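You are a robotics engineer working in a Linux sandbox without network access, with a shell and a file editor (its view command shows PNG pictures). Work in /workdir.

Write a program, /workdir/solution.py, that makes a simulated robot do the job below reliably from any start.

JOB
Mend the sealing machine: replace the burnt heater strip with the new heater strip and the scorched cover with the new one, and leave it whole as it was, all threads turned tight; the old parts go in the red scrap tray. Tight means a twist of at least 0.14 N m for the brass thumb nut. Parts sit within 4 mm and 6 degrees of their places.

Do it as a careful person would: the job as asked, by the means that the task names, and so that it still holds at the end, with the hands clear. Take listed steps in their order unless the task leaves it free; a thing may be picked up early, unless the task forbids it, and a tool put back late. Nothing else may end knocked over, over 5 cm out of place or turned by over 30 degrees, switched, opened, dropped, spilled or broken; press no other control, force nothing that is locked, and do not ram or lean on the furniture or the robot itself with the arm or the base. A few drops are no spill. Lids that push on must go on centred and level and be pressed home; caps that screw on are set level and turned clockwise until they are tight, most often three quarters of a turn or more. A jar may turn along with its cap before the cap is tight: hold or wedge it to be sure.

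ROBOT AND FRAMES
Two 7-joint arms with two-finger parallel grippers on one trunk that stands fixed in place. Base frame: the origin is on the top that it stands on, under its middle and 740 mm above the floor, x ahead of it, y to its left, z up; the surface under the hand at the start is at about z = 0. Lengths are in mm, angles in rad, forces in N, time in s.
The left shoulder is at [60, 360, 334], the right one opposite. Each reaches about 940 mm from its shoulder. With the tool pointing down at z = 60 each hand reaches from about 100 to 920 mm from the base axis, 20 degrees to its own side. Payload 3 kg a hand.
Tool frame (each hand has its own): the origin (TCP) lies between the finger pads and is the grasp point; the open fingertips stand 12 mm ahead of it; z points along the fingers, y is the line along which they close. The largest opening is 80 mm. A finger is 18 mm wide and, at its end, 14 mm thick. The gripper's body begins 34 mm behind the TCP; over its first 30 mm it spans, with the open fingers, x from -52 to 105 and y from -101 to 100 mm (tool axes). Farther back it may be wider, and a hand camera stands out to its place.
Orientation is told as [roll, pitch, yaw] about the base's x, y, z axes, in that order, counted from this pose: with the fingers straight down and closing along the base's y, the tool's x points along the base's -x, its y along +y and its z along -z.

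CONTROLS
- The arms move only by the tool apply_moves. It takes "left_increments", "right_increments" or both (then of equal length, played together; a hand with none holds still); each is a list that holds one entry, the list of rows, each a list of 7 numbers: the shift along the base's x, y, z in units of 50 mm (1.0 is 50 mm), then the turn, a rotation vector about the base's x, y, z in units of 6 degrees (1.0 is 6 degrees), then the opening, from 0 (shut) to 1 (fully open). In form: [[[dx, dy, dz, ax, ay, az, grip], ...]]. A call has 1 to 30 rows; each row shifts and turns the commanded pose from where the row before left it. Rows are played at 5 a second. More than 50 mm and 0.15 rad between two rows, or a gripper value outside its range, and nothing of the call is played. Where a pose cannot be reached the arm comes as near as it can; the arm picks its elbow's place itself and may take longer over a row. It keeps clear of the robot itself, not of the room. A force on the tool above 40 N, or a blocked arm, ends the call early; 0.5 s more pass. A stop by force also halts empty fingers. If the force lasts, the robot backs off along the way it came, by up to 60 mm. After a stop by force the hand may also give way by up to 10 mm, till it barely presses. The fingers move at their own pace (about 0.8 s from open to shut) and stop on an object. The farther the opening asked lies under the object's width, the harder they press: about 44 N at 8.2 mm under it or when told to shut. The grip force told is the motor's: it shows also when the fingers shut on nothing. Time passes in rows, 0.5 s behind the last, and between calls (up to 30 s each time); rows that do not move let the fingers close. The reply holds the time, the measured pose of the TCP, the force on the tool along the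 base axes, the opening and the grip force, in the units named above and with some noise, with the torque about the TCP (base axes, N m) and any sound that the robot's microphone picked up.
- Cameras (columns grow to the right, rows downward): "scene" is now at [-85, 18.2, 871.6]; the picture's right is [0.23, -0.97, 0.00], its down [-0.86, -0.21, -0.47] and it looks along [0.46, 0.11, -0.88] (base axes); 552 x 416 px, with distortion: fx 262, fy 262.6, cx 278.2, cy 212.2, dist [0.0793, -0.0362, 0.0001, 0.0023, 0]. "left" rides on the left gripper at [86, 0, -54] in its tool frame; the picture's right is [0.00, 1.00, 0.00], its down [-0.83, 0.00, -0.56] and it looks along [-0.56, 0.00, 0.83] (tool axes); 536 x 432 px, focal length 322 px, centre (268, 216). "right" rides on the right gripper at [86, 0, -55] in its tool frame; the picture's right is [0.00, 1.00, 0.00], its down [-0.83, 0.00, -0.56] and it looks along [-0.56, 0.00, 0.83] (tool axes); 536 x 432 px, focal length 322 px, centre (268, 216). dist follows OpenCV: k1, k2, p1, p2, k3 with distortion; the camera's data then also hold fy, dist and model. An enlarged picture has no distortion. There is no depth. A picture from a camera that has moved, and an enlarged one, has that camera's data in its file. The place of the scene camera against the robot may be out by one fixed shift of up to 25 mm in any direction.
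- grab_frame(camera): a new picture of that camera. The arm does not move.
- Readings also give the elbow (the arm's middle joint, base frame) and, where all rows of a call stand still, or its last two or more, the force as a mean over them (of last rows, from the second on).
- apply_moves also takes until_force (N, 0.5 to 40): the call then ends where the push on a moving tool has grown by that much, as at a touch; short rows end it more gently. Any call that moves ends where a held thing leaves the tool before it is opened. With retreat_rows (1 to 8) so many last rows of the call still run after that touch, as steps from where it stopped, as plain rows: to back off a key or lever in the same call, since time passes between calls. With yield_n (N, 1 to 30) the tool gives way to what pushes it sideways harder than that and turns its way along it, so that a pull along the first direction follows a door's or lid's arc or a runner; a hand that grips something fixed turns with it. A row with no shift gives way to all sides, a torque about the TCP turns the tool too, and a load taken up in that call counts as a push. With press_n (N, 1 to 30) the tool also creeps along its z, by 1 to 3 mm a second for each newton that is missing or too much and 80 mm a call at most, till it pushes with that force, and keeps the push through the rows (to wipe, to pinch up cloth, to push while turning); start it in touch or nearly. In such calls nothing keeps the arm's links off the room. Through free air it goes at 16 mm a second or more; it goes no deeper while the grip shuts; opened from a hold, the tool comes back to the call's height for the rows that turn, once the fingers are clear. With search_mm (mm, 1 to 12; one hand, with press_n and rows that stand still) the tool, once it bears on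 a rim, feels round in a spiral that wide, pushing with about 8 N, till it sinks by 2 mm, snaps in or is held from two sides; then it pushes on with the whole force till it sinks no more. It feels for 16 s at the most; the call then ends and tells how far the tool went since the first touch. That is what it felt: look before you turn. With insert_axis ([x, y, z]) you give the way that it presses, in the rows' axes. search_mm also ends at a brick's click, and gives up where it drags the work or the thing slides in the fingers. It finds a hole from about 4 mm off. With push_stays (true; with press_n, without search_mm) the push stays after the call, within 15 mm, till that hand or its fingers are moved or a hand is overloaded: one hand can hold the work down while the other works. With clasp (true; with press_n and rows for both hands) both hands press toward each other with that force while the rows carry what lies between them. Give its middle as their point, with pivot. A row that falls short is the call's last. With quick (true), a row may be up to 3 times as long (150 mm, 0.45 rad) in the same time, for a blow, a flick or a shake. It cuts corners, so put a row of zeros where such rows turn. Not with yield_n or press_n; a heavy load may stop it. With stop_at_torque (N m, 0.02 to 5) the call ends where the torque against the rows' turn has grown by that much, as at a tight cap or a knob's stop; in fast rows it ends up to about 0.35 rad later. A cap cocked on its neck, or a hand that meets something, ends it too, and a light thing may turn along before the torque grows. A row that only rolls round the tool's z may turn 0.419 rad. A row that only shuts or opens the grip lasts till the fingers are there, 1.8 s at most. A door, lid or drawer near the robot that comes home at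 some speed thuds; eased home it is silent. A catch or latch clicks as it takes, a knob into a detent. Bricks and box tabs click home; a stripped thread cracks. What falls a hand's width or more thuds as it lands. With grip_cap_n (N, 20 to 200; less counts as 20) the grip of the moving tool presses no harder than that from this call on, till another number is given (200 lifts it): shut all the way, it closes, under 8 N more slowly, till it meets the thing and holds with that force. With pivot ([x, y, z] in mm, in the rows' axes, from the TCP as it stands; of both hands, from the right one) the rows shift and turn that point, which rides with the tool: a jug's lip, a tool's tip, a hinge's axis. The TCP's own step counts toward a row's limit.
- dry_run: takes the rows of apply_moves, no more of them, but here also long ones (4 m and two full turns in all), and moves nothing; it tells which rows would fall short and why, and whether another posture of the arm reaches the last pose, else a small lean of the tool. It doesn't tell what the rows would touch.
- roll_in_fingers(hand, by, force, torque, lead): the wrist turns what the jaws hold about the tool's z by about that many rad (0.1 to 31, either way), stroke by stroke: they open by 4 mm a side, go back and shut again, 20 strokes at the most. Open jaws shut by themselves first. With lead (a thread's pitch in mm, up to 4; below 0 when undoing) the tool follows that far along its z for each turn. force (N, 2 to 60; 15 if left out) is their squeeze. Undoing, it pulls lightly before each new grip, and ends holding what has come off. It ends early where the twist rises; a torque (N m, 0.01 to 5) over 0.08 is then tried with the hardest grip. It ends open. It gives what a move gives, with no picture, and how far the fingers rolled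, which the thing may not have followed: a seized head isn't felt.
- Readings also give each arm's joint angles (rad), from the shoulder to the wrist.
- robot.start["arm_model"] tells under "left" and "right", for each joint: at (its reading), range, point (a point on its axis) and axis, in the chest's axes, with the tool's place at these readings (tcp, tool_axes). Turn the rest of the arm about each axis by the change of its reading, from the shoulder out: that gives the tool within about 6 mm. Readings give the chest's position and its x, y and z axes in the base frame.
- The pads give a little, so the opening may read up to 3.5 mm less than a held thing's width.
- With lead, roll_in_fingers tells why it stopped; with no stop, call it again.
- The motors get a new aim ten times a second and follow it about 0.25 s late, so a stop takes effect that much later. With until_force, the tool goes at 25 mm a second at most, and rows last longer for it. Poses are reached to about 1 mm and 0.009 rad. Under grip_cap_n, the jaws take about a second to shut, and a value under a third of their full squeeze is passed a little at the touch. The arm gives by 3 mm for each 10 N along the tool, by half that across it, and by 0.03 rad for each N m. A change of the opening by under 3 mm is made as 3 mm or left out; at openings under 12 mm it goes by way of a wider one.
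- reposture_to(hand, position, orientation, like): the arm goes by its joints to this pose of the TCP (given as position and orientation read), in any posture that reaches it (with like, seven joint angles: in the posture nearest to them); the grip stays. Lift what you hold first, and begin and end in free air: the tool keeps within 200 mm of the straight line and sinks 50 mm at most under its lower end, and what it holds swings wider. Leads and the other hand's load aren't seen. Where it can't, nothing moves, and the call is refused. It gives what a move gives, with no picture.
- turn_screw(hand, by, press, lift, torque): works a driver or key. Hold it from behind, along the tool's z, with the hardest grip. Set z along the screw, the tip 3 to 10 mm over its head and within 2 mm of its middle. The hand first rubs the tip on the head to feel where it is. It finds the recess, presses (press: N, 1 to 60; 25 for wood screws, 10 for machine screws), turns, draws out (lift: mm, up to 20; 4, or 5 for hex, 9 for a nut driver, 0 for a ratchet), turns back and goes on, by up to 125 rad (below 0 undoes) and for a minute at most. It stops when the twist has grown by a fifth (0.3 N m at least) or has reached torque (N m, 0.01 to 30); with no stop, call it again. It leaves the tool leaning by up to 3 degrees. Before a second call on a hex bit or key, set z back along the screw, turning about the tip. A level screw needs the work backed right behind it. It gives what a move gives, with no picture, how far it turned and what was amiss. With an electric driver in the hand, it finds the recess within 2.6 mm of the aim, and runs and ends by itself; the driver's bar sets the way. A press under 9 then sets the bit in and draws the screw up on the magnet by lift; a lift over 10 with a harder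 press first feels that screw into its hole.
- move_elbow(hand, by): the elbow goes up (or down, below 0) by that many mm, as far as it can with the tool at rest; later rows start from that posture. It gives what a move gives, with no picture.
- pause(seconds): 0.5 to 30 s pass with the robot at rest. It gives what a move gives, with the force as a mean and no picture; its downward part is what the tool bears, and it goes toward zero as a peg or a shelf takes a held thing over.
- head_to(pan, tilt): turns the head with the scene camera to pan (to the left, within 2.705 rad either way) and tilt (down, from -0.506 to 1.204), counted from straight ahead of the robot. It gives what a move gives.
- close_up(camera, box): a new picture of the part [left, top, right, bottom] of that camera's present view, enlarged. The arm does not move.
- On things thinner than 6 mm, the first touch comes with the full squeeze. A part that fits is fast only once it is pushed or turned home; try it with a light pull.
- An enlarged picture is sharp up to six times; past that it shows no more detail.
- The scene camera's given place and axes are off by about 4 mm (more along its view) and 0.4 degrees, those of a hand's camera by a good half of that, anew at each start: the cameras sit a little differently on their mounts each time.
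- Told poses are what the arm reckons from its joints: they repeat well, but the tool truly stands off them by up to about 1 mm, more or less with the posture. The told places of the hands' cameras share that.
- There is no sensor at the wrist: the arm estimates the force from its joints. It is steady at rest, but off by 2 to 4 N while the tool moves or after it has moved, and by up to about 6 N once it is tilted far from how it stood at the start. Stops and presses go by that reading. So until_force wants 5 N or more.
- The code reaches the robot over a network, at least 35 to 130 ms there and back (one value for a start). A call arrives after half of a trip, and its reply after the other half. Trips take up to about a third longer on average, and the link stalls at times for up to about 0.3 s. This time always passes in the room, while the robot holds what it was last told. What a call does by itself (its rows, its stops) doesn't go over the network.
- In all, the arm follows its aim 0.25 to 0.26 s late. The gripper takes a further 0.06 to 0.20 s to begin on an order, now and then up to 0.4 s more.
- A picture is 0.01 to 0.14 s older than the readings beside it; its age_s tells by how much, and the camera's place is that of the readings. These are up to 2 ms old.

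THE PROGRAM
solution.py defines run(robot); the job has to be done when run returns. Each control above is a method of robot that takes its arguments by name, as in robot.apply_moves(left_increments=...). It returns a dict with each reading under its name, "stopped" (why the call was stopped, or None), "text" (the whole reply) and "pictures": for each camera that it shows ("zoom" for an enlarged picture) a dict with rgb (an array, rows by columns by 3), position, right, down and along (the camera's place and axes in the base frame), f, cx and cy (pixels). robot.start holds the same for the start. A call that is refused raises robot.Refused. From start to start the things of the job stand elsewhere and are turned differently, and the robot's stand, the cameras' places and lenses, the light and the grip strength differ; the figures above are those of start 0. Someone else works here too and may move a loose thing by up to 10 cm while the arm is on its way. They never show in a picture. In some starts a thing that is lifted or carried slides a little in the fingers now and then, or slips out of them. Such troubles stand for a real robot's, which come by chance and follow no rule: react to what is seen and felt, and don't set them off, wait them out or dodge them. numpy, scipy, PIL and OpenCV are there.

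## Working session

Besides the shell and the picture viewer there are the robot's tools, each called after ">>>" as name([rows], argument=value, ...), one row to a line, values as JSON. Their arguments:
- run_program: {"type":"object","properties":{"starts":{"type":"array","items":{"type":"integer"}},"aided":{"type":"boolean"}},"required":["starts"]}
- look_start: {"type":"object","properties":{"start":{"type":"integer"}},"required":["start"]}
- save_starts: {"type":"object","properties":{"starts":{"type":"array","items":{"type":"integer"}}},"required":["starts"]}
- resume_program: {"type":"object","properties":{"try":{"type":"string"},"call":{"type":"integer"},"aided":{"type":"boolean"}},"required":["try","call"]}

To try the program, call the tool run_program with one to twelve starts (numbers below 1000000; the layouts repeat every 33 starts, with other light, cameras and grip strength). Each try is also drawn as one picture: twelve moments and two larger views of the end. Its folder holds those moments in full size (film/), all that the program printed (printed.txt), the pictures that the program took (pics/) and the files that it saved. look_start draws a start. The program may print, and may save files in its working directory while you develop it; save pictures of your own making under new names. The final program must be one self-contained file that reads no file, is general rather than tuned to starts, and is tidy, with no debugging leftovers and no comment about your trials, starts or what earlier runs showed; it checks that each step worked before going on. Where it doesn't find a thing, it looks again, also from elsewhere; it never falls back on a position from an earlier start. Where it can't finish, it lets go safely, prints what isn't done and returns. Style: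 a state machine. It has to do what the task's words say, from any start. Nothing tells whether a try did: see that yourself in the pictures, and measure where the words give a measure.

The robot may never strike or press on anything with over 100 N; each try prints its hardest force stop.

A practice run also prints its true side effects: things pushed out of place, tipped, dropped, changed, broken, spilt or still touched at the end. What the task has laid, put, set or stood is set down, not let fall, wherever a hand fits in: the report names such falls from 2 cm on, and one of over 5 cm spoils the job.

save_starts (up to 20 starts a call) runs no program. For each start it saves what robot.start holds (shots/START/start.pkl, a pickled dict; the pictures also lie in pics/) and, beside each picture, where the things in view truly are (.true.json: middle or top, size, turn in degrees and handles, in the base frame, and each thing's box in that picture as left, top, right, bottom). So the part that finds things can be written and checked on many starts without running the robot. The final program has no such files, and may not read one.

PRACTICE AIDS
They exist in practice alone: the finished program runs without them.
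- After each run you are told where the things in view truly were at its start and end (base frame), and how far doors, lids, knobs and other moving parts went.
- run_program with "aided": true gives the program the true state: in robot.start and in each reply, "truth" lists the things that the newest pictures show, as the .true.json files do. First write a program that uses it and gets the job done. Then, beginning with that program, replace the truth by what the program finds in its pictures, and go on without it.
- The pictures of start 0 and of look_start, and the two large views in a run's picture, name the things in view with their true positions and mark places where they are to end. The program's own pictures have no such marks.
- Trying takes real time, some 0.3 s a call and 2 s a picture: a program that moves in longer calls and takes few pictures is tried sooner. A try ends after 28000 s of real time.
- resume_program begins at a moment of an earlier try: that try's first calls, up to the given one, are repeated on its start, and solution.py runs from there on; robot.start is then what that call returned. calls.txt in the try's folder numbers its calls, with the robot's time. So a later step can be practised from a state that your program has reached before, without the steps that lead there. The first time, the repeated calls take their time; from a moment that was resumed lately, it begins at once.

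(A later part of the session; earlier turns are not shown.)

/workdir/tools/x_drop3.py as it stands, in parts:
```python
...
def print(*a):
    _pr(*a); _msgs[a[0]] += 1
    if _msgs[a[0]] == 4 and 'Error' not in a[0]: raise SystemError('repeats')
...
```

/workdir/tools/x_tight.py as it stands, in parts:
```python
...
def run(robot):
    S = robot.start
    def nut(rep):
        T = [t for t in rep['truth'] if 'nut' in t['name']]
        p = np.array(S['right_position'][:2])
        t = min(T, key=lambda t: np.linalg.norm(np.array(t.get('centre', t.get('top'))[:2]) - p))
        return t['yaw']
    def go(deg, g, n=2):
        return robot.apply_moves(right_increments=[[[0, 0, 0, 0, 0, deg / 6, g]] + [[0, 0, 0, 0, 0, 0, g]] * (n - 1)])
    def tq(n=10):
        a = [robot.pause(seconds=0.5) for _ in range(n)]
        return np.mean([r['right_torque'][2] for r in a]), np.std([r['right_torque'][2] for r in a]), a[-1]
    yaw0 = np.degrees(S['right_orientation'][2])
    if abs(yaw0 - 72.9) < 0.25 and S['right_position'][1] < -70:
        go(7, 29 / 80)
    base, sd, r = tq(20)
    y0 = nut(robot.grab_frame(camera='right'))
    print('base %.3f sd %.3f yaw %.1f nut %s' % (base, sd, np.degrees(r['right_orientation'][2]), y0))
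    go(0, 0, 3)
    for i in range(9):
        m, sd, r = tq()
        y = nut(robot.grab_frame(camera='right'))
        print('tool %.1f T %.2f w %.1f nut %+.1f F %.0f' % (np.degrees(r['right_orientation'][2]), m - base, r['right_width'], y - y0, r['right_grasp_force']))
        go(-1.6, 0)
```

>>> resume_program(try="048_start361", call=394, aided=true)

```text
start 361: the program ran to its end; ended at 857 s after 131 calls; force stops 0; side effects: post nut is still touched; picture: runs/050_start361/film.png
truly, at the start (base frame, mm): bar sealer middle [289.0, 54.0, 44.0], turned -87.0 degrees; new heater strip middle [345.0, 359.0, 21.0], turned -3.0 degrees; new cover middle [348.0, 421.0, 15.0], turned -3.0 degrees; clip frame middle [264.0, 53.0, 66.0], turned -87.0 degrees; brass thumb nut middle [257.0, 180.0, 74.0], turned -87.0 degrees; brass thumb nut middle [271.0, -75.0, 74.0], turned -87.0 degrees; burnt heater strip middle [264.0, 53.0, 65.0], turned -87.0 degrees; scorched cover middle [264.0, 53.0, 61.0], turned -87.0 degrees; red scrap tray top [321.0, -263.0, 6.0], turned -84.0 degrees; sealer leaflet middle [560.0, 58.0, 133.0], turned -90.0 degrees; spares tray middle [347.0, 395.0, 9.0], turned -93.0 degrees; bar sealer arm middle [386.0, 59.0, 122.0], turned to 135.0 degrees (shut 0.0, open 135.0); red scrap tray middle [321.0, -263.0, 12.0], turned -84.0 degrees
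truly, at the end (base frame, mm): bar sealer middle [289.0, 53.0, 44.0], turned -87.0 degrees; new heater strip middle [263.0, 53.0, 64.0], turned -87.0 degrees; new cover middle [348.0, 421.0, 15.0], turned -3.0 degrees; clip frame middle [460.0, -404.0, 12.0], turned 180.0 degrees; brass thumb nut middle [257.0, 180.0, 74.0], turned 114.0 degrees; brass thumb nut middle [270.0, -76.0, 74.0], turned 48.0 degrees; burnt heater strip middle [325.0, -294.0, 9.0], turned -174.0 degrees; scorched cover middle [320.0, -237.0, 15.0], turned -174.0 degrees; bar sealer arm middle [386.0, 58.0, 122.0], turned to 135.0 degrees (shut 0.0, open 135.0); red scrap tray middle [321.0, -263.0, 12.0], turned -84.0 degrees; sealer leaflet middle [560.0, 58.0, 133.0], turned -90.0 degrees
truly, parts that move: bar sealer arm turns from 0 (shut) to 135 (open) degrees: 135 at the start, 135 to 135 on the way, 135 at the end
base 0.025 sd 0.007 yaw 80.1 nut 57.0
tool 80.1 T -0.05 w 19.8 nut +0.0 F 34
tool 78.7 T 0.01 w 19.8 nut +0.0 F 34
tool 77.3 T 0.04 w 19.8 nut -1.0 F 34
tool 75.8 T 0.05 w 19.8 nut -2.0 F 34
tool 73.8 T 0.06 w 19.8 nut -4.0 F 34
tool 72.4 T 0.05 w 19.8 nut -5.0 F 33
tool 71.0 T 0.04 w 19.8 nut -6.0 F 34
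tool 69.1 T 0.04 w 19.8 nut -8.0 F 34
tool 67.8 T 0.06 w 19.8 nut -9.0 F 34
```

```bash
cd /workdir
sed -i 's/def tq(n=10)/def tq(n=2)/; s/tq(20)/tq(3)/; s/range(9)/range(24)/; s/go(-1.6, 0)/go(-2.5, 0)/' tools/x_tight.py; cp tools/x_tight.py solution.py
```

```text
(no output)
```

>>> resume_program(try="048_start361", call=394, aided=true)

```text
start 361: the program ran to its end; ended at 811 s after 102 calls; force stops 0; side effects: post nut is still touched; picture: runs/051_start361/film.png
truly, at the start (base frame, mm): bar sealer middle [289.0, 54.0, 44.0], turned -87.0 degrees; new heater strip middle [345.0, 359.0, 21.0], turned -3.0 degrees; new cover middle [348.0, 421.0, 15.0], turned -3.0 degrees; clip frame middle [264.0, 53.0, 66.0], turned -87.0 degrees; brass thumb nut middle [257.0, 180.0, 74.0], turned -87.0 degrees; brass thumb nut middle [271.0, -75.0, 74.0], turned -87.0 degrees; burnt heater strip middle [264.0, 53.0, 65.0], turned -87.0 degrees; scorched cover middle [264.0, 53.0, 61.0], turned -87.0 degrees; red scrap tray top [321.0, -263.0, 6.0], turned -84.0 degrees; sealer leaflet middle [560.0, 58.0, 133.0], turned -90.0 degrees; spares tray middle [347.0, 395.0, 9.0], turned -93.0 degrees; bar sealer arm middle [386.0, 59.0, 122.0], turned to 135.0 degrees (shut 0.0, open 135.0); red scrap tray middle [321.0, -263.0, 12.0], turned -84.0 degrees
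truly, at the end (base frame, mm): bar sealer middle [289.0, 53.0, 44.0], turned -87.0 degrees; new heater strip middle [263.0, 53.0, 64.0], turned -87.0 degrees; new cover middle [348.0, 421.0, 15.0], turned -3.0 degrees; clip frame middle [460.0, -404.0, 12.0], turned 180.0 degrees; brass thumb nut middle [257.0, 180.0, 74.0], turned 114.0 degrees; brass thumb nut middle [270.0, -76.0, 74.0], turned 52.0 degrees; burnt heater strip middle [325.0, -294.0, 9.0], turned -174.0 degrees; scorched cover middle [320.0, -237.0, 15.0], turned -174.0 degrees; bar sealer arm middle [386.0, 58.0, 122.0], turned to 135.0 degrees (shut 0.0, open 135.0); red scrap tray middle [321.0, -263.0, 12.0], turned -84.0 degrees; sealer leaflet middle [560.0, 58.0, 133.0], turned -90.0 degrees
truly, parts that move: bar sealer arm turns from 0 (shut) to 135 (open) degrees: 135 at the start, 135 to 135 on the way, 135 at the end
base 0.027 sd 0.005 yaw 80.1 nut 57.0
tool 80.1 T 0.03 w 19.8 nut +0.0 F 34
tool 77.8 T 0.21 w 19.8 nut +0.0 F 34
tool 75.4 T 0.22 w 19.8 nut -1.0 F 35
tool 73.3 T 0.07 w 20.1 nut -2.0 F 35
tool 70.5 T 0.17 w 20.1 nut -3.0 F 33
tool 67.7 T 0.06 w 20.5 nut -3.0 F 34
tool 65.4 T 0.01 w 20.5 nut -3.0 F 34
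tool 62.8 T -0.26 w 20.8 nut -4.0 F 34
tool 60.4 T -0.16 w 20.8 nut -4.0 F 34
tool 57.7 T -0.04 w 21.1 nut -4.0 F 34
tool 55.4 T 0.05 w 21.1 nut -4.0 F 34
tool 52.8 T -0.14 w 21.1 nut -4.0 F 34
tool 50.1 T -0.21 w 21.1 nut -4.0 F 34
tool 47.6 T -0.15 w 21.1 nut -4.0 F 34
tool 45.1 T -0.19 w 20.8 nut -4.0 F 34
tool 42.5 T -0.18 w 20.8 nut -4.0 F 34
tool 40.0 T -0.22 w 20.5 nut -4.0 F 34
tool 37.5 T -0.28 w 20.1 nut -4.0 F 34
tool 34.9 T -0.27 w 19.8 nut -3.0 F 34
tool 32.4 T -0.18 w 19.8 nut -3.0 F 34
tool 30.3 T 0.03 w 19.8 nut -3.0 F 34
tool 28.1 T -0.02 w 19.8 nut -4.0 F 34
tool 25.4 T 0.14 w 20.1 nut -5.0 F 34
tool 23.1 T 0.21 w 20.1 nut -5.0 F 34
```

```bash
cd /workdir; cat > tools/x_t0.py <<'EOF'
import numpy as np
class X:
    def __init__(s, robot):
        s.r = robot; s.S = robot.start; s.last = s.S
    def nut(s):
        rep = s.r.grab_frame(camera='right')
        T = [t for t in rep['truth'] if 'nut' in t['name']]
        p = np.array(s.last['right_position'][:2])
        s.t = min(T, key=lambda t: np.linalg.norm(np.array(t.get('centre', t.get('top'))[:2]) - p))
        return s.t['yaw']
    def go(s, deg, g, n=2, **k):
        m = int(abs(deg) / 20) + 1
        s.last = s.r.apply_moves(right_increments=[[[0, 0, 0, 0, 0, deg / 6 / m, g / 80]] * m + [[0, 0, 0, 0, 0, 0, g / 80]] * (n - 1)], **k)
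        return s.last
    def tq(s, n=2):
        a = [s.r.pause(seconds=0.5) for _ in range(n)]; s.last = a[-1]
        return np.array([r['right_torque'][2] for r in a])
    @property
    def yaw(s): return round(float(np.degrees(s.last['right_orientation'][2])), 1)
    @property
    def w(s): return s.last['right_width']
def F(a): return ' '.join('%d' % round(100 * v) for v in a)
EOF
cat > tools/x_t1.py <<'EOF'
def run(robot):
    x = X(robot)
    x.go(7, 29); print('open', x.yaw, F(x.tq(2)), x.nut(), x.t)
    for d in (-2.5, -2.5, -2.5, -2.5, 2.5, 2.5, 2.5, 2.5):
        x.go(d, 29); print('o', x.yaw, F(x.tq(2)), end=' | ')
    print()
    x.go(0, 0, 3); print('shut', F(x.tq(4)), x.w, x.nut())
    for i in range(14):
        r = x.go(-2.0, 0, 1)
        print(x.yaw, F([r['right_torque'][2]]), ':', F(x.tq(9)), 'w', x.w, 'nut', x.nut(), 'F', x.last['right_contact_force'])
    x.go(0, 29, 3); print('open', F(x.tq(2)), x.nut())
EOF
cat tools/x_t0.py tools/x_t1.py > solution.py
```

```text
(no output)
```

>>> resume_program(try="048_start361", call=394, aided=true)

```text
start 361: the program ran to its end; ended at 912 s after 192 calls; force stops 0; side effects: none; picture: runs/052_start361/film.png
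truly, at the start (base frame, mm): bar sealer middle [289.0, 54.0, 44.0], turned -87.0 degrees; new heater strip middle [345.0, 359.0, 21.0], turned -3.0 degrees; new cover middle [348.0, 421.0, 15.0], turned -3.0 degrees; clip frame middle [264.0, 53.0, 66.0], turned -87.0 degrees; brass thumb nut middle [257.0, 180.0, 74.0], turned -87.0 degrees; brass thumb nut middle [271.0, -75.0, 74.0], turned -87.0 degrees; burnt heater strip middle [264.0, 53.0, 65.0], turned -87.0 degrees; scorched cover middle [264.0, 53.0, 61.0], turned -87.0 degrees; red scrap tray top [321.0, -263.0, 6.0], turned -84.0 degrees; sealer leaflet middle [560.0, 58.0, 133.0], turned -90.0 degrees; spares tray middle [347.0, 395.0, 9.0], turned -93.0 degrees; bar sealer arm middle [386.0, 59.0, 122.0], turned to 135.0 degrees (shut 0.0, open 135.0); red scrap tray middle [321.0, -263.0, 12.0], turned -84.0 degrees
truly, at the end (base frame, mm): bar sealer middle [289.0, 53.0, 44.0], turned -87.0 degrees; new heater strip middle [263.0, 53.0, 64.0], turned -87.0 degrees; new cover middle [348.0, 421.0, 15.0], turned -3.0 degrees; clip frame middle [460.0, -404.0, 12.0], turned 180.0 degrees; brass thumb nut middle [257.0, 180.0, 74.0], turned 114.0 degrees; brass thumb nut middle [270.0, -76.0, 74.0], turned 44.0 degrees; burnt heater strip middle [325.0, -294.0, 9.0], turned -174.0 degrees; scorched cover middle [320.0, -237.0, 15.0], turned -174.0 degrees; bar sealer arm middle [386.0, 58.0, 122.0], turned to 135.0 degrees (shut 0.0, open 135.0); red scrap tray middle [321.0, -263.0, 12.0], turned -84.0 degrees; sealer leaflet middle [560.0, 58.0, 133.0], turned -90.0 degrees
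truly, parts that move: bar sealer arm turns from 0 (shut) to 135 (open) degrees: 135 at the start, 135 to 135 on the way, 135 at the end
open 80.2 3 3 57.0 {'name': 'brass thumb nut', 'centre': [270.0, -76.0, 74.0], 'size': [22.0, 22.0, 14.0], 'yaw': 57.0, 'tilt': 0, 'foot_top_z': [67.0, 81.0]}
o 77.6 0 -1 | o 75.4 -17 -17 | o 72.6 -10 -10 | o 70.3 -4 -4 | o 72.8 -5 -4 | o 75.1 -4 -5 | o 77.5 -4 -5 | o 79.8 -7 -6 | 
shut -23 -10 -5 -9 19.8 57.0
78.8 27 : 0 -8 -5 -7 -4 8 15 10 -6 w 19.8 nut 57.0 F [-1.4, 2.0, 2.0]
76.7 33 : 16 22 16 16 23 18 10 25 22 w 19.8 nut 56.0 F [1.1, 1.4, 0.6]
74.9 41 : 18 12 14 19 15 -2 0 10 17 w 19.8 nut 54.0 F [2.6, 0.8, 0.7]
73.1 40 : 34 11 14 27 18 21 22 21 10 w 19.8 nut 53.0 F [1.2, 0.1, 1.8]
70.9 29 : 1 18 7 -4 12 12 15 -1 4 w 19.8 nut 51.0 F [0.4, 0.0, 1.0]
69.0 34 : 1 24 24 24 1 1 3 24 11 w 19.8 nut 50.0 F [1.3, 2.2, -0.1]
66.7 27 : 14 19 7 27 16 5 22 20 21 w 20.1 nut 48.0 F [-1.4, 3.7, 0.8]
65.0 49 : 12 41 30 24 34 16 40 16 24 w 20.1 nut 47.0 F [-1.1, -0.6, 1.5]
62.9 27 : 15 10 0 26 13 25 2 26 21 w 20.1 nut 46.0 F [-0.7, -0.6, 1.3]
60.4 19 : 14 -4 13 21 21 9 14 -2 15 w 20.1 nut 45.0 F [-1.1, -0.2, 0.8]
58.8 7 : 15 -13 7 -15 -15 -16 -7 -13 8 w 20.5 nut 45.0 F [1.5, 1.4, -0.4]
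56.6 10 : 1 11 2 2 4 5 5 11 5 w 20.5 nut 44.0 F [0.9, 1.6, 1.4]
54.6 27 : 4 6 8 8 4 -2 1 6 -2 w 20.8 nut 44.0 F [-0.5, 1.3, 1.4]
52.6 18 : 11 5 2 1 7 7 4 -2 7 w 20.8 nut 44.0 F [2.5, 1.3, 0.9]
open -6 -5 44.0
```

```bash
cd /workdir; cat > tools/x_t2.py <<'EOF'
def run(robot):
    x = X(robot)
    x.go(7 - 45, 29); print('open', x.yaw, F(x.tq(2)), x.nut())
    x.go(0, 0, 3); print('shut', F(x.tq(2)), x.w, x.nut())
    for d, n in ((3, 30), (-3, 38)):
        for i in range(n):
            r = x.go(d, 0, 1)
            t = x.tq(2)
            print('%d/%d/%.1f:%s' % (round(x.yaw), x.nut(), x.w, F([r['right_torque'][2], t.mean()])), end=' | ')
        print()
    x.go(0, 29, 3); print('open', F(x.tq(2)), x.nut())
EOF
cat tools/x_t0.py tools/x_t2.py > solution.py; awk '/== STATE right_nut_off/{p=1} /== STATE left_nut_off/{p=0} p' runs/048_start361/log.txt | grep -v "^    fit\|^  dry\|route" | sed 's/ q \[.*\] / /' | cut -c1-140 | head -24;  awk '/== STATE right_nut_on/{p=1} /== STATE new_cover_on/{p=0} p' runs/048_start361/log.txt | grep -v "^    fit\|^  dry\|route" | sed 's/ q \[.*\] / /' | cut -c1-140 | sed -n '18,62p'
```

```text
== STATE right_nut_off call 68 t 102.1
  #70 106.8 R apply n17 [271.9, -74.6, 112.2] [73.3  0.4  0.2] F [-0.6, 0.1, 0.8] Tz -0.04 w 30.7   
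  < over_stud right nut -> [-16.81 163.19] [0.1s]
  #75 109.0 R apply n7 [272.3, -74.9, 112.1] [33.1  0.3  0.1] F [1.3, 0.3, 0.7] Tz -0.03 w 30.7   
  #78 112.2 R apply n13 [272.1, -74.9, 112.2] [113.2  -0.1  -0.2] F [-1.1, -0.4, 0.0] Tz -0.07 w 30.7   
  < sight_stud right nut  -> None [0.4s]
  #81 115.0 R apply n9 [270.4, -75.1, 102.3] [73.4  0.3 -0.1] F [0.7, -0.4, 1.3] Tz -0.07 w 30.7   
  #82 116.3 R apply n4 [270.4, -75.2, 103.3] [73.4 -0.1  0.1] F [0.3, -0.4, 2.1] Tz -0.1 w 30.7   
  #83 117.8 R apply n4 [271.5, -75.0, 103.7] [72.9 -0.1  0.2] F [-2.2, -0.2, 1.9] Tz -0.01 w 30.7   
  #84 119.1 R apply n4 [271.4, -75.0, 103.2] [73.3  0.3 -0.1] F [-0.7, 0.9, 0.9] Tz 0.06 w 30.7   
  #85 121.9 R apply n11 [271.4, -75.1, 81.7] [73.3  0.3 -0.1] F [-1.2, 1.3, 1.5] Tz 0.09 w 30.7 {'until_force': 8.0}  
  #86 123.2 R apply n4 [271.6, -75.1, 82.2] [-17.4  -0.2   0.2] F [1.3, 0.9, 1.2] Tz -0.02 w 27.9   
  #87 128.2 R apply n20 [271.7, -76.0, 82.4] [-17.1   0.2   0.3] F [-0.6, 0.8, -0.1] Tz -0.03 w 28.8   
  #88 129.5 R apply n4 [271.1, -74.8, 82.4] [73.6  0.2  0.1] F [0.4, 0.5, 1.4] Tz -0.11 w 28.8   
  #89 130.8 R apply n4 [271.1, -75.0, 82.3] [-17.2  -0.2   0. ] F [-1.0, 0.0, 1.3] Tz -0.02 w 28.8   
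  #90 135.8 R apply n20 [271.2, -75.0, 82.7] [-16.8  -0.2   0.2] F [0.1, 0.1, 0.9] Tz 0.0 w 29.1   
  #91 140.9 R apply n20 [271.2, -75.7, 82.5] [-16.9   0.1  -0.1] F [0.6, 0.1, -0.5] Tz -0.14 w 29.1   
  #92 146.1 R apply n20 [271.3, -75.6, 83.8] [-16.8  -0.2   0.2] F [0.2, 1.0, 2.5] Tz -0.14 w 29.1   
  #93 151.0 R apply n20 [271.0, -75.5, 83.9] [-16.8   0.    0.2] F [0.0, -0.8, 0.1] Tz -0.16 w 29.1   
  #94 156.2 R apply n20 [271.2, -75.8, 84.5] [-17.   -0.3   0.3] F [0.2, -0.3, 0.8] Tz -0.11 w 29.1   
  #95 161.2 R apply n20 [271.0, -75.6, 84.5] [-16.7  -0.3   0.1] F [-0.5, 1.1, 1.0] Tz -0.08 w 29.1   
  #96 166.3 R apply n20 [271.3, -75.6, 84.7] [-16.7  -0.3   0. ] F [-2.3, 1.2, 1.4] Tz -0.05 w 29.1   
  #97 171.3 R apply n20 [271.1, -74.9, 85.5] [-16.8  -0.3   0. ] F [1.1, -0.2, -0.2] Tz -0.04 w 29.1   
  #98 176.4 R apply n20 [271.0, -75.3, 86.0] [-16.7   0.1  -0.2] F [-0.8, -0.8, 0.1] Tz -0.08 w 29.1   
  #335 615.4 R apply n13 [271.7, -76.1, 113.1] [113.   -0.2  -0.3] F [-0.9, 0.2, 0.9] Tz -0.12 w 19.8   
  < sight_stud right nut  -> None [0.2s]
  #337 618.0 R apply n9 [271.5, -75.5, 98.8] [73.1 -0.1 -0.4] F [0.3, 1.2, -0.6] Tz -0.08 w 19.8   
  #338 619.3 R apply n4 [271.6, -74.3, 99.9] [73.2  0.1  0.1] F [-0.4, -0.2, -0.6] Tz -0.16 w 19.8   
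  #339 620.6 R apply n4 [271.5, -75.2, 99.3] [73.2  0.1  0.1] F [0.6, 1.2, 0.0] Tz -0.13 w 19.8   
  #340 625.1 R apply n26 [271.2, -75.6, 86.1] [73.1  0.1  0. ] F [-2.0, 1.2, 0.3] Tz -0.02 w 19.8 {'until_force': 6} stopped in row 20 (righ
  < lower_onto    -> 0.08 [0.0s]
  #341 626.3 R apply n2 [271.9, -75.2, 86.5] [73.5  0.   0. ] F [-0.2, 1.3, 0.8] Tz 0.0 w 28.8   
  #342 627.2 R apply n2 [271.9, -75.2, 86.4] [73.5  0.   0. ] F [-0.2, 1.0, 0.8] Tz 0.01 w 28.8   
  #343 628.5 R apply n4 [271.1, -74.9, 86.6] [164.   -0.1   0. ] F [0.8, 0.1, 0.2] Tz -0.07 w 28.8   
  #344 633.5 R apply n20 [271.5, -75.1, 86.4] [163.7   0.   -0.1] F [-0.2, 0.4, 0.5] Tz -0.07 w 29.1   
  #345 638.4 R apply n20 [271.6, -75.3, 86.0] [163.6  -0.3  -0.1] F [-0.8, 0.7, 0.6] Tz -0.12 w 29.1   
  #346 643.6 R apply n20 [272.1, -75.0, 85.4] [163.8  -0.4   0. ] F [-0.6, 0.6, 1.2] Tz -0.12 w 29.1   
  #347 648.7 R apply n20 [271.8, -74.8, 85.5] [163.6  -0.2   0. ] F [-0.4, 1.2, 0.6] Tz -0.02 w 29.1   
  #348 653.7 R apply n20 [271.5, -75.1, 84.6] [163.6  -0.3   0. ] F [0.2, 2.0, 1.2] Tz -0.07 w 29.1   
  #349 658.6 R apply n20 [271.7, -75.1, 84.7] [163.6  -0.2  -0.1] F [-0.3, -0.1, -0.1] Tz -0.03 w 29.1   
  #350 663.5 R apply n20 [271.7, -75.0, 83.8] [163.4  -0.4  -0.1] F [-0.2, 0.6, 1.3] Tz -0.19 w 29.1   
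  #351 668.5 R apply n20 [271.7, -74.7, 83.9] [163.8  -0.3  -0.1] F [0.6, 0.1, -0.2] Tz -0.07 w 29.1   
  #352 673.6 R apply n20 [271.7, -74.6, 83.4] [163.8  -0.3   0. ] F [0.4, 0.1, -2.4] Tz -0.05 w 29.1   
  #353 678.6 R apply n20 [271.6, -74.6, 83.3] [163.5  -0.2   0. ] F [0.1, 0.1, -1.0] Tz -0.09 w 29.1   
  #354 683.5 R apply n20 [271.4, -74.6, 82.6] [163.7  -0.2   0.1] F [-0.7, 0.9, 1.2] Tz -0.05 w 29.1   
  #355 688.5 R apply n20 [272.0, -75.3, 81.8] [163.7  -0.3  -0.1] F [-0.3, 0.6, 0.7] Tz -0.03 w 29.1   
  #356 693.4 R apply n20 [271.5, -75.1, 81.6] [163.7  -0.3   0. ] F [-0.7, 1.0, 0.7] Tz -0.08 w 29.1   
  #357 694.7 R apply n4 [271.5, -75.3, 82.1] [73.  -0.4  0. ] F [0.7, 1.4, -0.2] Tz 0.06 w 29.1   
  #358 696.1 R apply n4 [271.6, -75.4, 112.0] [73.5 -0.3  0. ] F [0.7, 0.9, -0.5] Tz -0.06 w 29.1   
== STATE right_nut_tight call 358 t 696.1
  #360 697.9 R apply n6 [271.6, -74.9, 113.3] [73.5 -0.3  0. ] F [0.4, 0.4, 1.0] Tz -0.06 w 31.9   
  < over_stud right nut -> [-16.79 163.21] [0.1s]
  #365 700.0 R apply n7 [271.4, -75.0, 113.3] [33.5 -0.4 -0.1] F [-0.1, -0.2, 0.0] Tz -0.07 w 31.9   
  #368 703.3 R apply n13 [271.9, -74.5, 113.4] [113.6  -0.4   0.1] F [1.8, 0.6, 0.3] Tz 0.0 w 31.9   
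  < sight_stud right nut  -> None [0.4s]
  #371 706.0 R apply n9 [270.3, -75.6, 104.1] [73.4 -0.3  0. ] F [0.0, 0.4, 2.6] Tz 0.07 w 31.9   
  #372 707.4 R apply n4 [270.6, -76.5, 103.5] [73.4 -0.3  0. ] F [-0.1, -0.2, 0.9] Tz -0.02 w 31.9   
  #373 708.7 R apply n4 [270.4, -75.3, 103.8] [73.4  0.1 -0.2] F [-0.5, 1.3, 1.4] Tz -0.06 w 31.9   
  #374 710.1 R apply n4 [270.4, -75.3, 103.4] [73.2  0.3  0.2] F [-0.2, 0.6, -0.5] Tz -0.1 w 31.9   
  #375 711.4 R apply n4 [270.4, -76.2, 103.7] [73.2  0.3  0.2] F [0.3, 0.5, -0.5] Tz -0.08 w 31.9   
  #376 714.1 R apply n11 [270.2, -76.2, 81.9] [73.1  0.3  0.2] F [0.2, -0.1, 0.6] Tz 0.01 w 31.9 {'until_force': 8.0}  
  #377 715.1 R apply n2 [270.2, -76.7, 81.4] [113.4  -0.1   0.2] F [-0.5, 1.1, 0.2] Tz -0.04 w 29.1   
  #378 716.1 R pause n0 [270.0, -76.3, 81.4] [113.   -0.1   0.2] F [-0.2, 1.2, 0.6] Tz -0.04 w 29.1 {'seconds': 0.5}  
  #379 717.2 R pause n0 [270.0, -76.3, 81.3] [113.   -0.1   0.2] F [-0.2, 1.1, 0.6] Tz -0.03 w 29.1 {'seconds': 0.5}  
  #380 718.2 R pause n0 [270.0, -76.3, 81.3] [113.   -0.1   0.2] F [-0.4, 1.0, 0.6] Tz -0.04 w 29.1 {'seconds': 0.5}  
  < twist  -> -0.04 [0.0s]
  #381 719.3 R apply n2 [270.1, -76.0, 82.0] [113.1  -0.1   0.1] F [-1.1, 0.9, 0.8] Tz -0.04 w 20.8   
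  #382 720.3 R apply n2 [270.2, -76.4, 82.0] [109.3  -0.1   0.2] F [0.8, -1.3, 1.0] Tz 0.14 w 21.1   
  #383 721.2 R apply n2 [270.2, -76.3, 82.0] [105.5  -0.1   0.2] F [0.9, -0.7, -0.8] Tz 0.2 w 21.1   
```

>>> resume_program(try="048_start361", call=394, aided=true)

```text
start 361: the program ran to its end; ended at 937 s after 284 calls; force stops 0; side effects: none; picture: runs/053_start361/film.png
truly, at the start (base frame, mm): bar sealer middle [289.0, 54.0, 44.0], turned -87.0 degrees; new heater strip middle [345.0, 359.0, 21.0], turned -3.0 degrees; new cover middle [348.0, 421.0, 15.0], turned -3.0 degrees; clip frame middle [264.0, 53.0, 66.0], turned -87.0 degrees; brass thumb nut middle [257.0, 180.0, 74.0], turned -87.0 degrees; brass thumb nut middle [271.0, -75.0, 74.0], turned -87.0 degrees; burnt heater strip middle [264.0, 53.0, 65.0], turned -87.0 degrees; scorched cover middle [264.0, 53.0, 61.0], turned -87.0 degrees; red scrap tray top [321.0, -263.0, 6.0], turned -84.0 degrees; sealer leaflet middle [560.0, 58.0, 133.0], turned -90.0 degrees; spares tray middle [347.0, 395.0, 9.0], turned -93.0 degrees; bar sealer arm middle [386.0, 59.0, 122.0], turned to 135.0 degrees (shut 0.0, open 135.0); red scrap tray middle [321.0, -263.0, 12.0], turned -84.0 degrees
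truly, at the end (base frame, mm): bar sealer middle [289.0, 53.0, 44.0], turned -87.0 degrees; new heater strip middle [264.0, 53.0, 64.0], turned -87.0 degrees; new cover middle [348.0, 421.0, 15.0], turned -3.0 degrees; clip frame middle [460.0, -404.0, 12.0], turned 180.0 degrees; brass thumb nut middle [257.0, 180.0, 74.0], turned 114.0 degrees; brass thumb nut middle [270.0, -76.0, 74.0], turned 53.0 degrees; burnt heater strip middle [325.0, -294.0, 9.0], turned -174.0 degrees; scorched cover middle [320.0, -237.0, 15.0], turned -174.0 degrees; bar sealer arm middle [386.0, 58.0, 122.0], turned to 135.0 degrees (shut 0.0, open 135.0); red scrap tray middle [321.0, -263.0, 12.0], turned -84.0 degrees; sealer leaflet middle [560.0, 58.0, 133.0], turned -90.0 degrees
truly, parts that move: bar sealer arm turns from 0 (shut) to 135 (open) degrees: 135 at the start, 135 to 135 on the way, 135 at the end
open 35.2 -5 -5 57.0
shut -21 -24 19.8 57.0
38/58/19.8:-41 -22 | 41/61/19.8:-27 -17 | 44/64/19.8:-31 -8 | 47/68/19.8:-41 -24 | 50/71/19.8:-32 -18 | 53/74/19.8:-23 -6 | 56/77/19.8:-22 -12 | 59/80/19.8:-24 -16 | 62/83/19.8:-20 -20 | 65/86/19.8:-14 -8 | 68/89/19.8:-4 -2 | 71/92/19.8:-5 4 | 74/95/19.8:2 3 | 77/98/19.8:-15 -11 | 80/101/19.8:-1 0 | 83/104/19.8:-11 -8 | 86/107/19.8:1 -2 | 89/110/19.8:-13 -16 | 92/113/19.8:-11 -14 | 95/117/19.8:-5 -6 | 98/119/19.8:-1 -2 | 101/123/19.8:-5 -8 | 104/126/19.8:-2 -6 | 107/129/19.8:-14 -14 | 110/132/19.8:-14 -15 | 113/135/19.8:-11 -11 | 116/138/19.8:-22 -21 | 119/141/19.8:-7 -9 | 122/144/19.8:-13 -15 | 125/147/19.8:-9 -8 | 
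122/144/19.8:-4 -3 | 119/141/19.8:-2 -4 | 116/138/19.8:-14 -16 | 113/135/19.8:-16 -14 | 110/132/19.8:-20 -20 | 107/129/19.8:0 2 | 104/126/19.8:6 4 | 101/123/19.8:-8 -8 | 98/120/19.8:-15 -16 | 95/117/19.8:-23 -22 | 92/114/19.8:-12 -12 | 89/111/19.8:1 -2 | 86/108/19.8:-2 -8 | 83/105/19.8:-9 -5 | 80/102/19.8:-13 -5 | 77/99/19.8:3 0 | 74/96/19.8:-14 -14 | 71/93/19.8:-9 -12 | 68/90/19.8:-14 -23 | 65/87/19.8:-6 -11 | 62/84/19.8:1 -7 | 59/81/19.8:9 0 | 56/78/19.8:11 -4 | 53/76/19.8:9 -12 | 50/73/19.8:19 7 | 47/71/19.8:11 -1 | 44/68/19.8:12 -2 | 41/65/19.8:19 -3 | 38/63/19.8:26 6 | 36/60/19.8:25 3 | 32/57/19.8:21 2 | 30/55/19.8:30 12 | 26/55/20.1:35 9 | 24/54/20.5:16 14 | 20/54/20.8:23 0 | 17/54/20.8:11 8 | 14/53/21.1:14 -8 | 11/53/21.1:-5 -11 | 
open -19 -19 53.0
```

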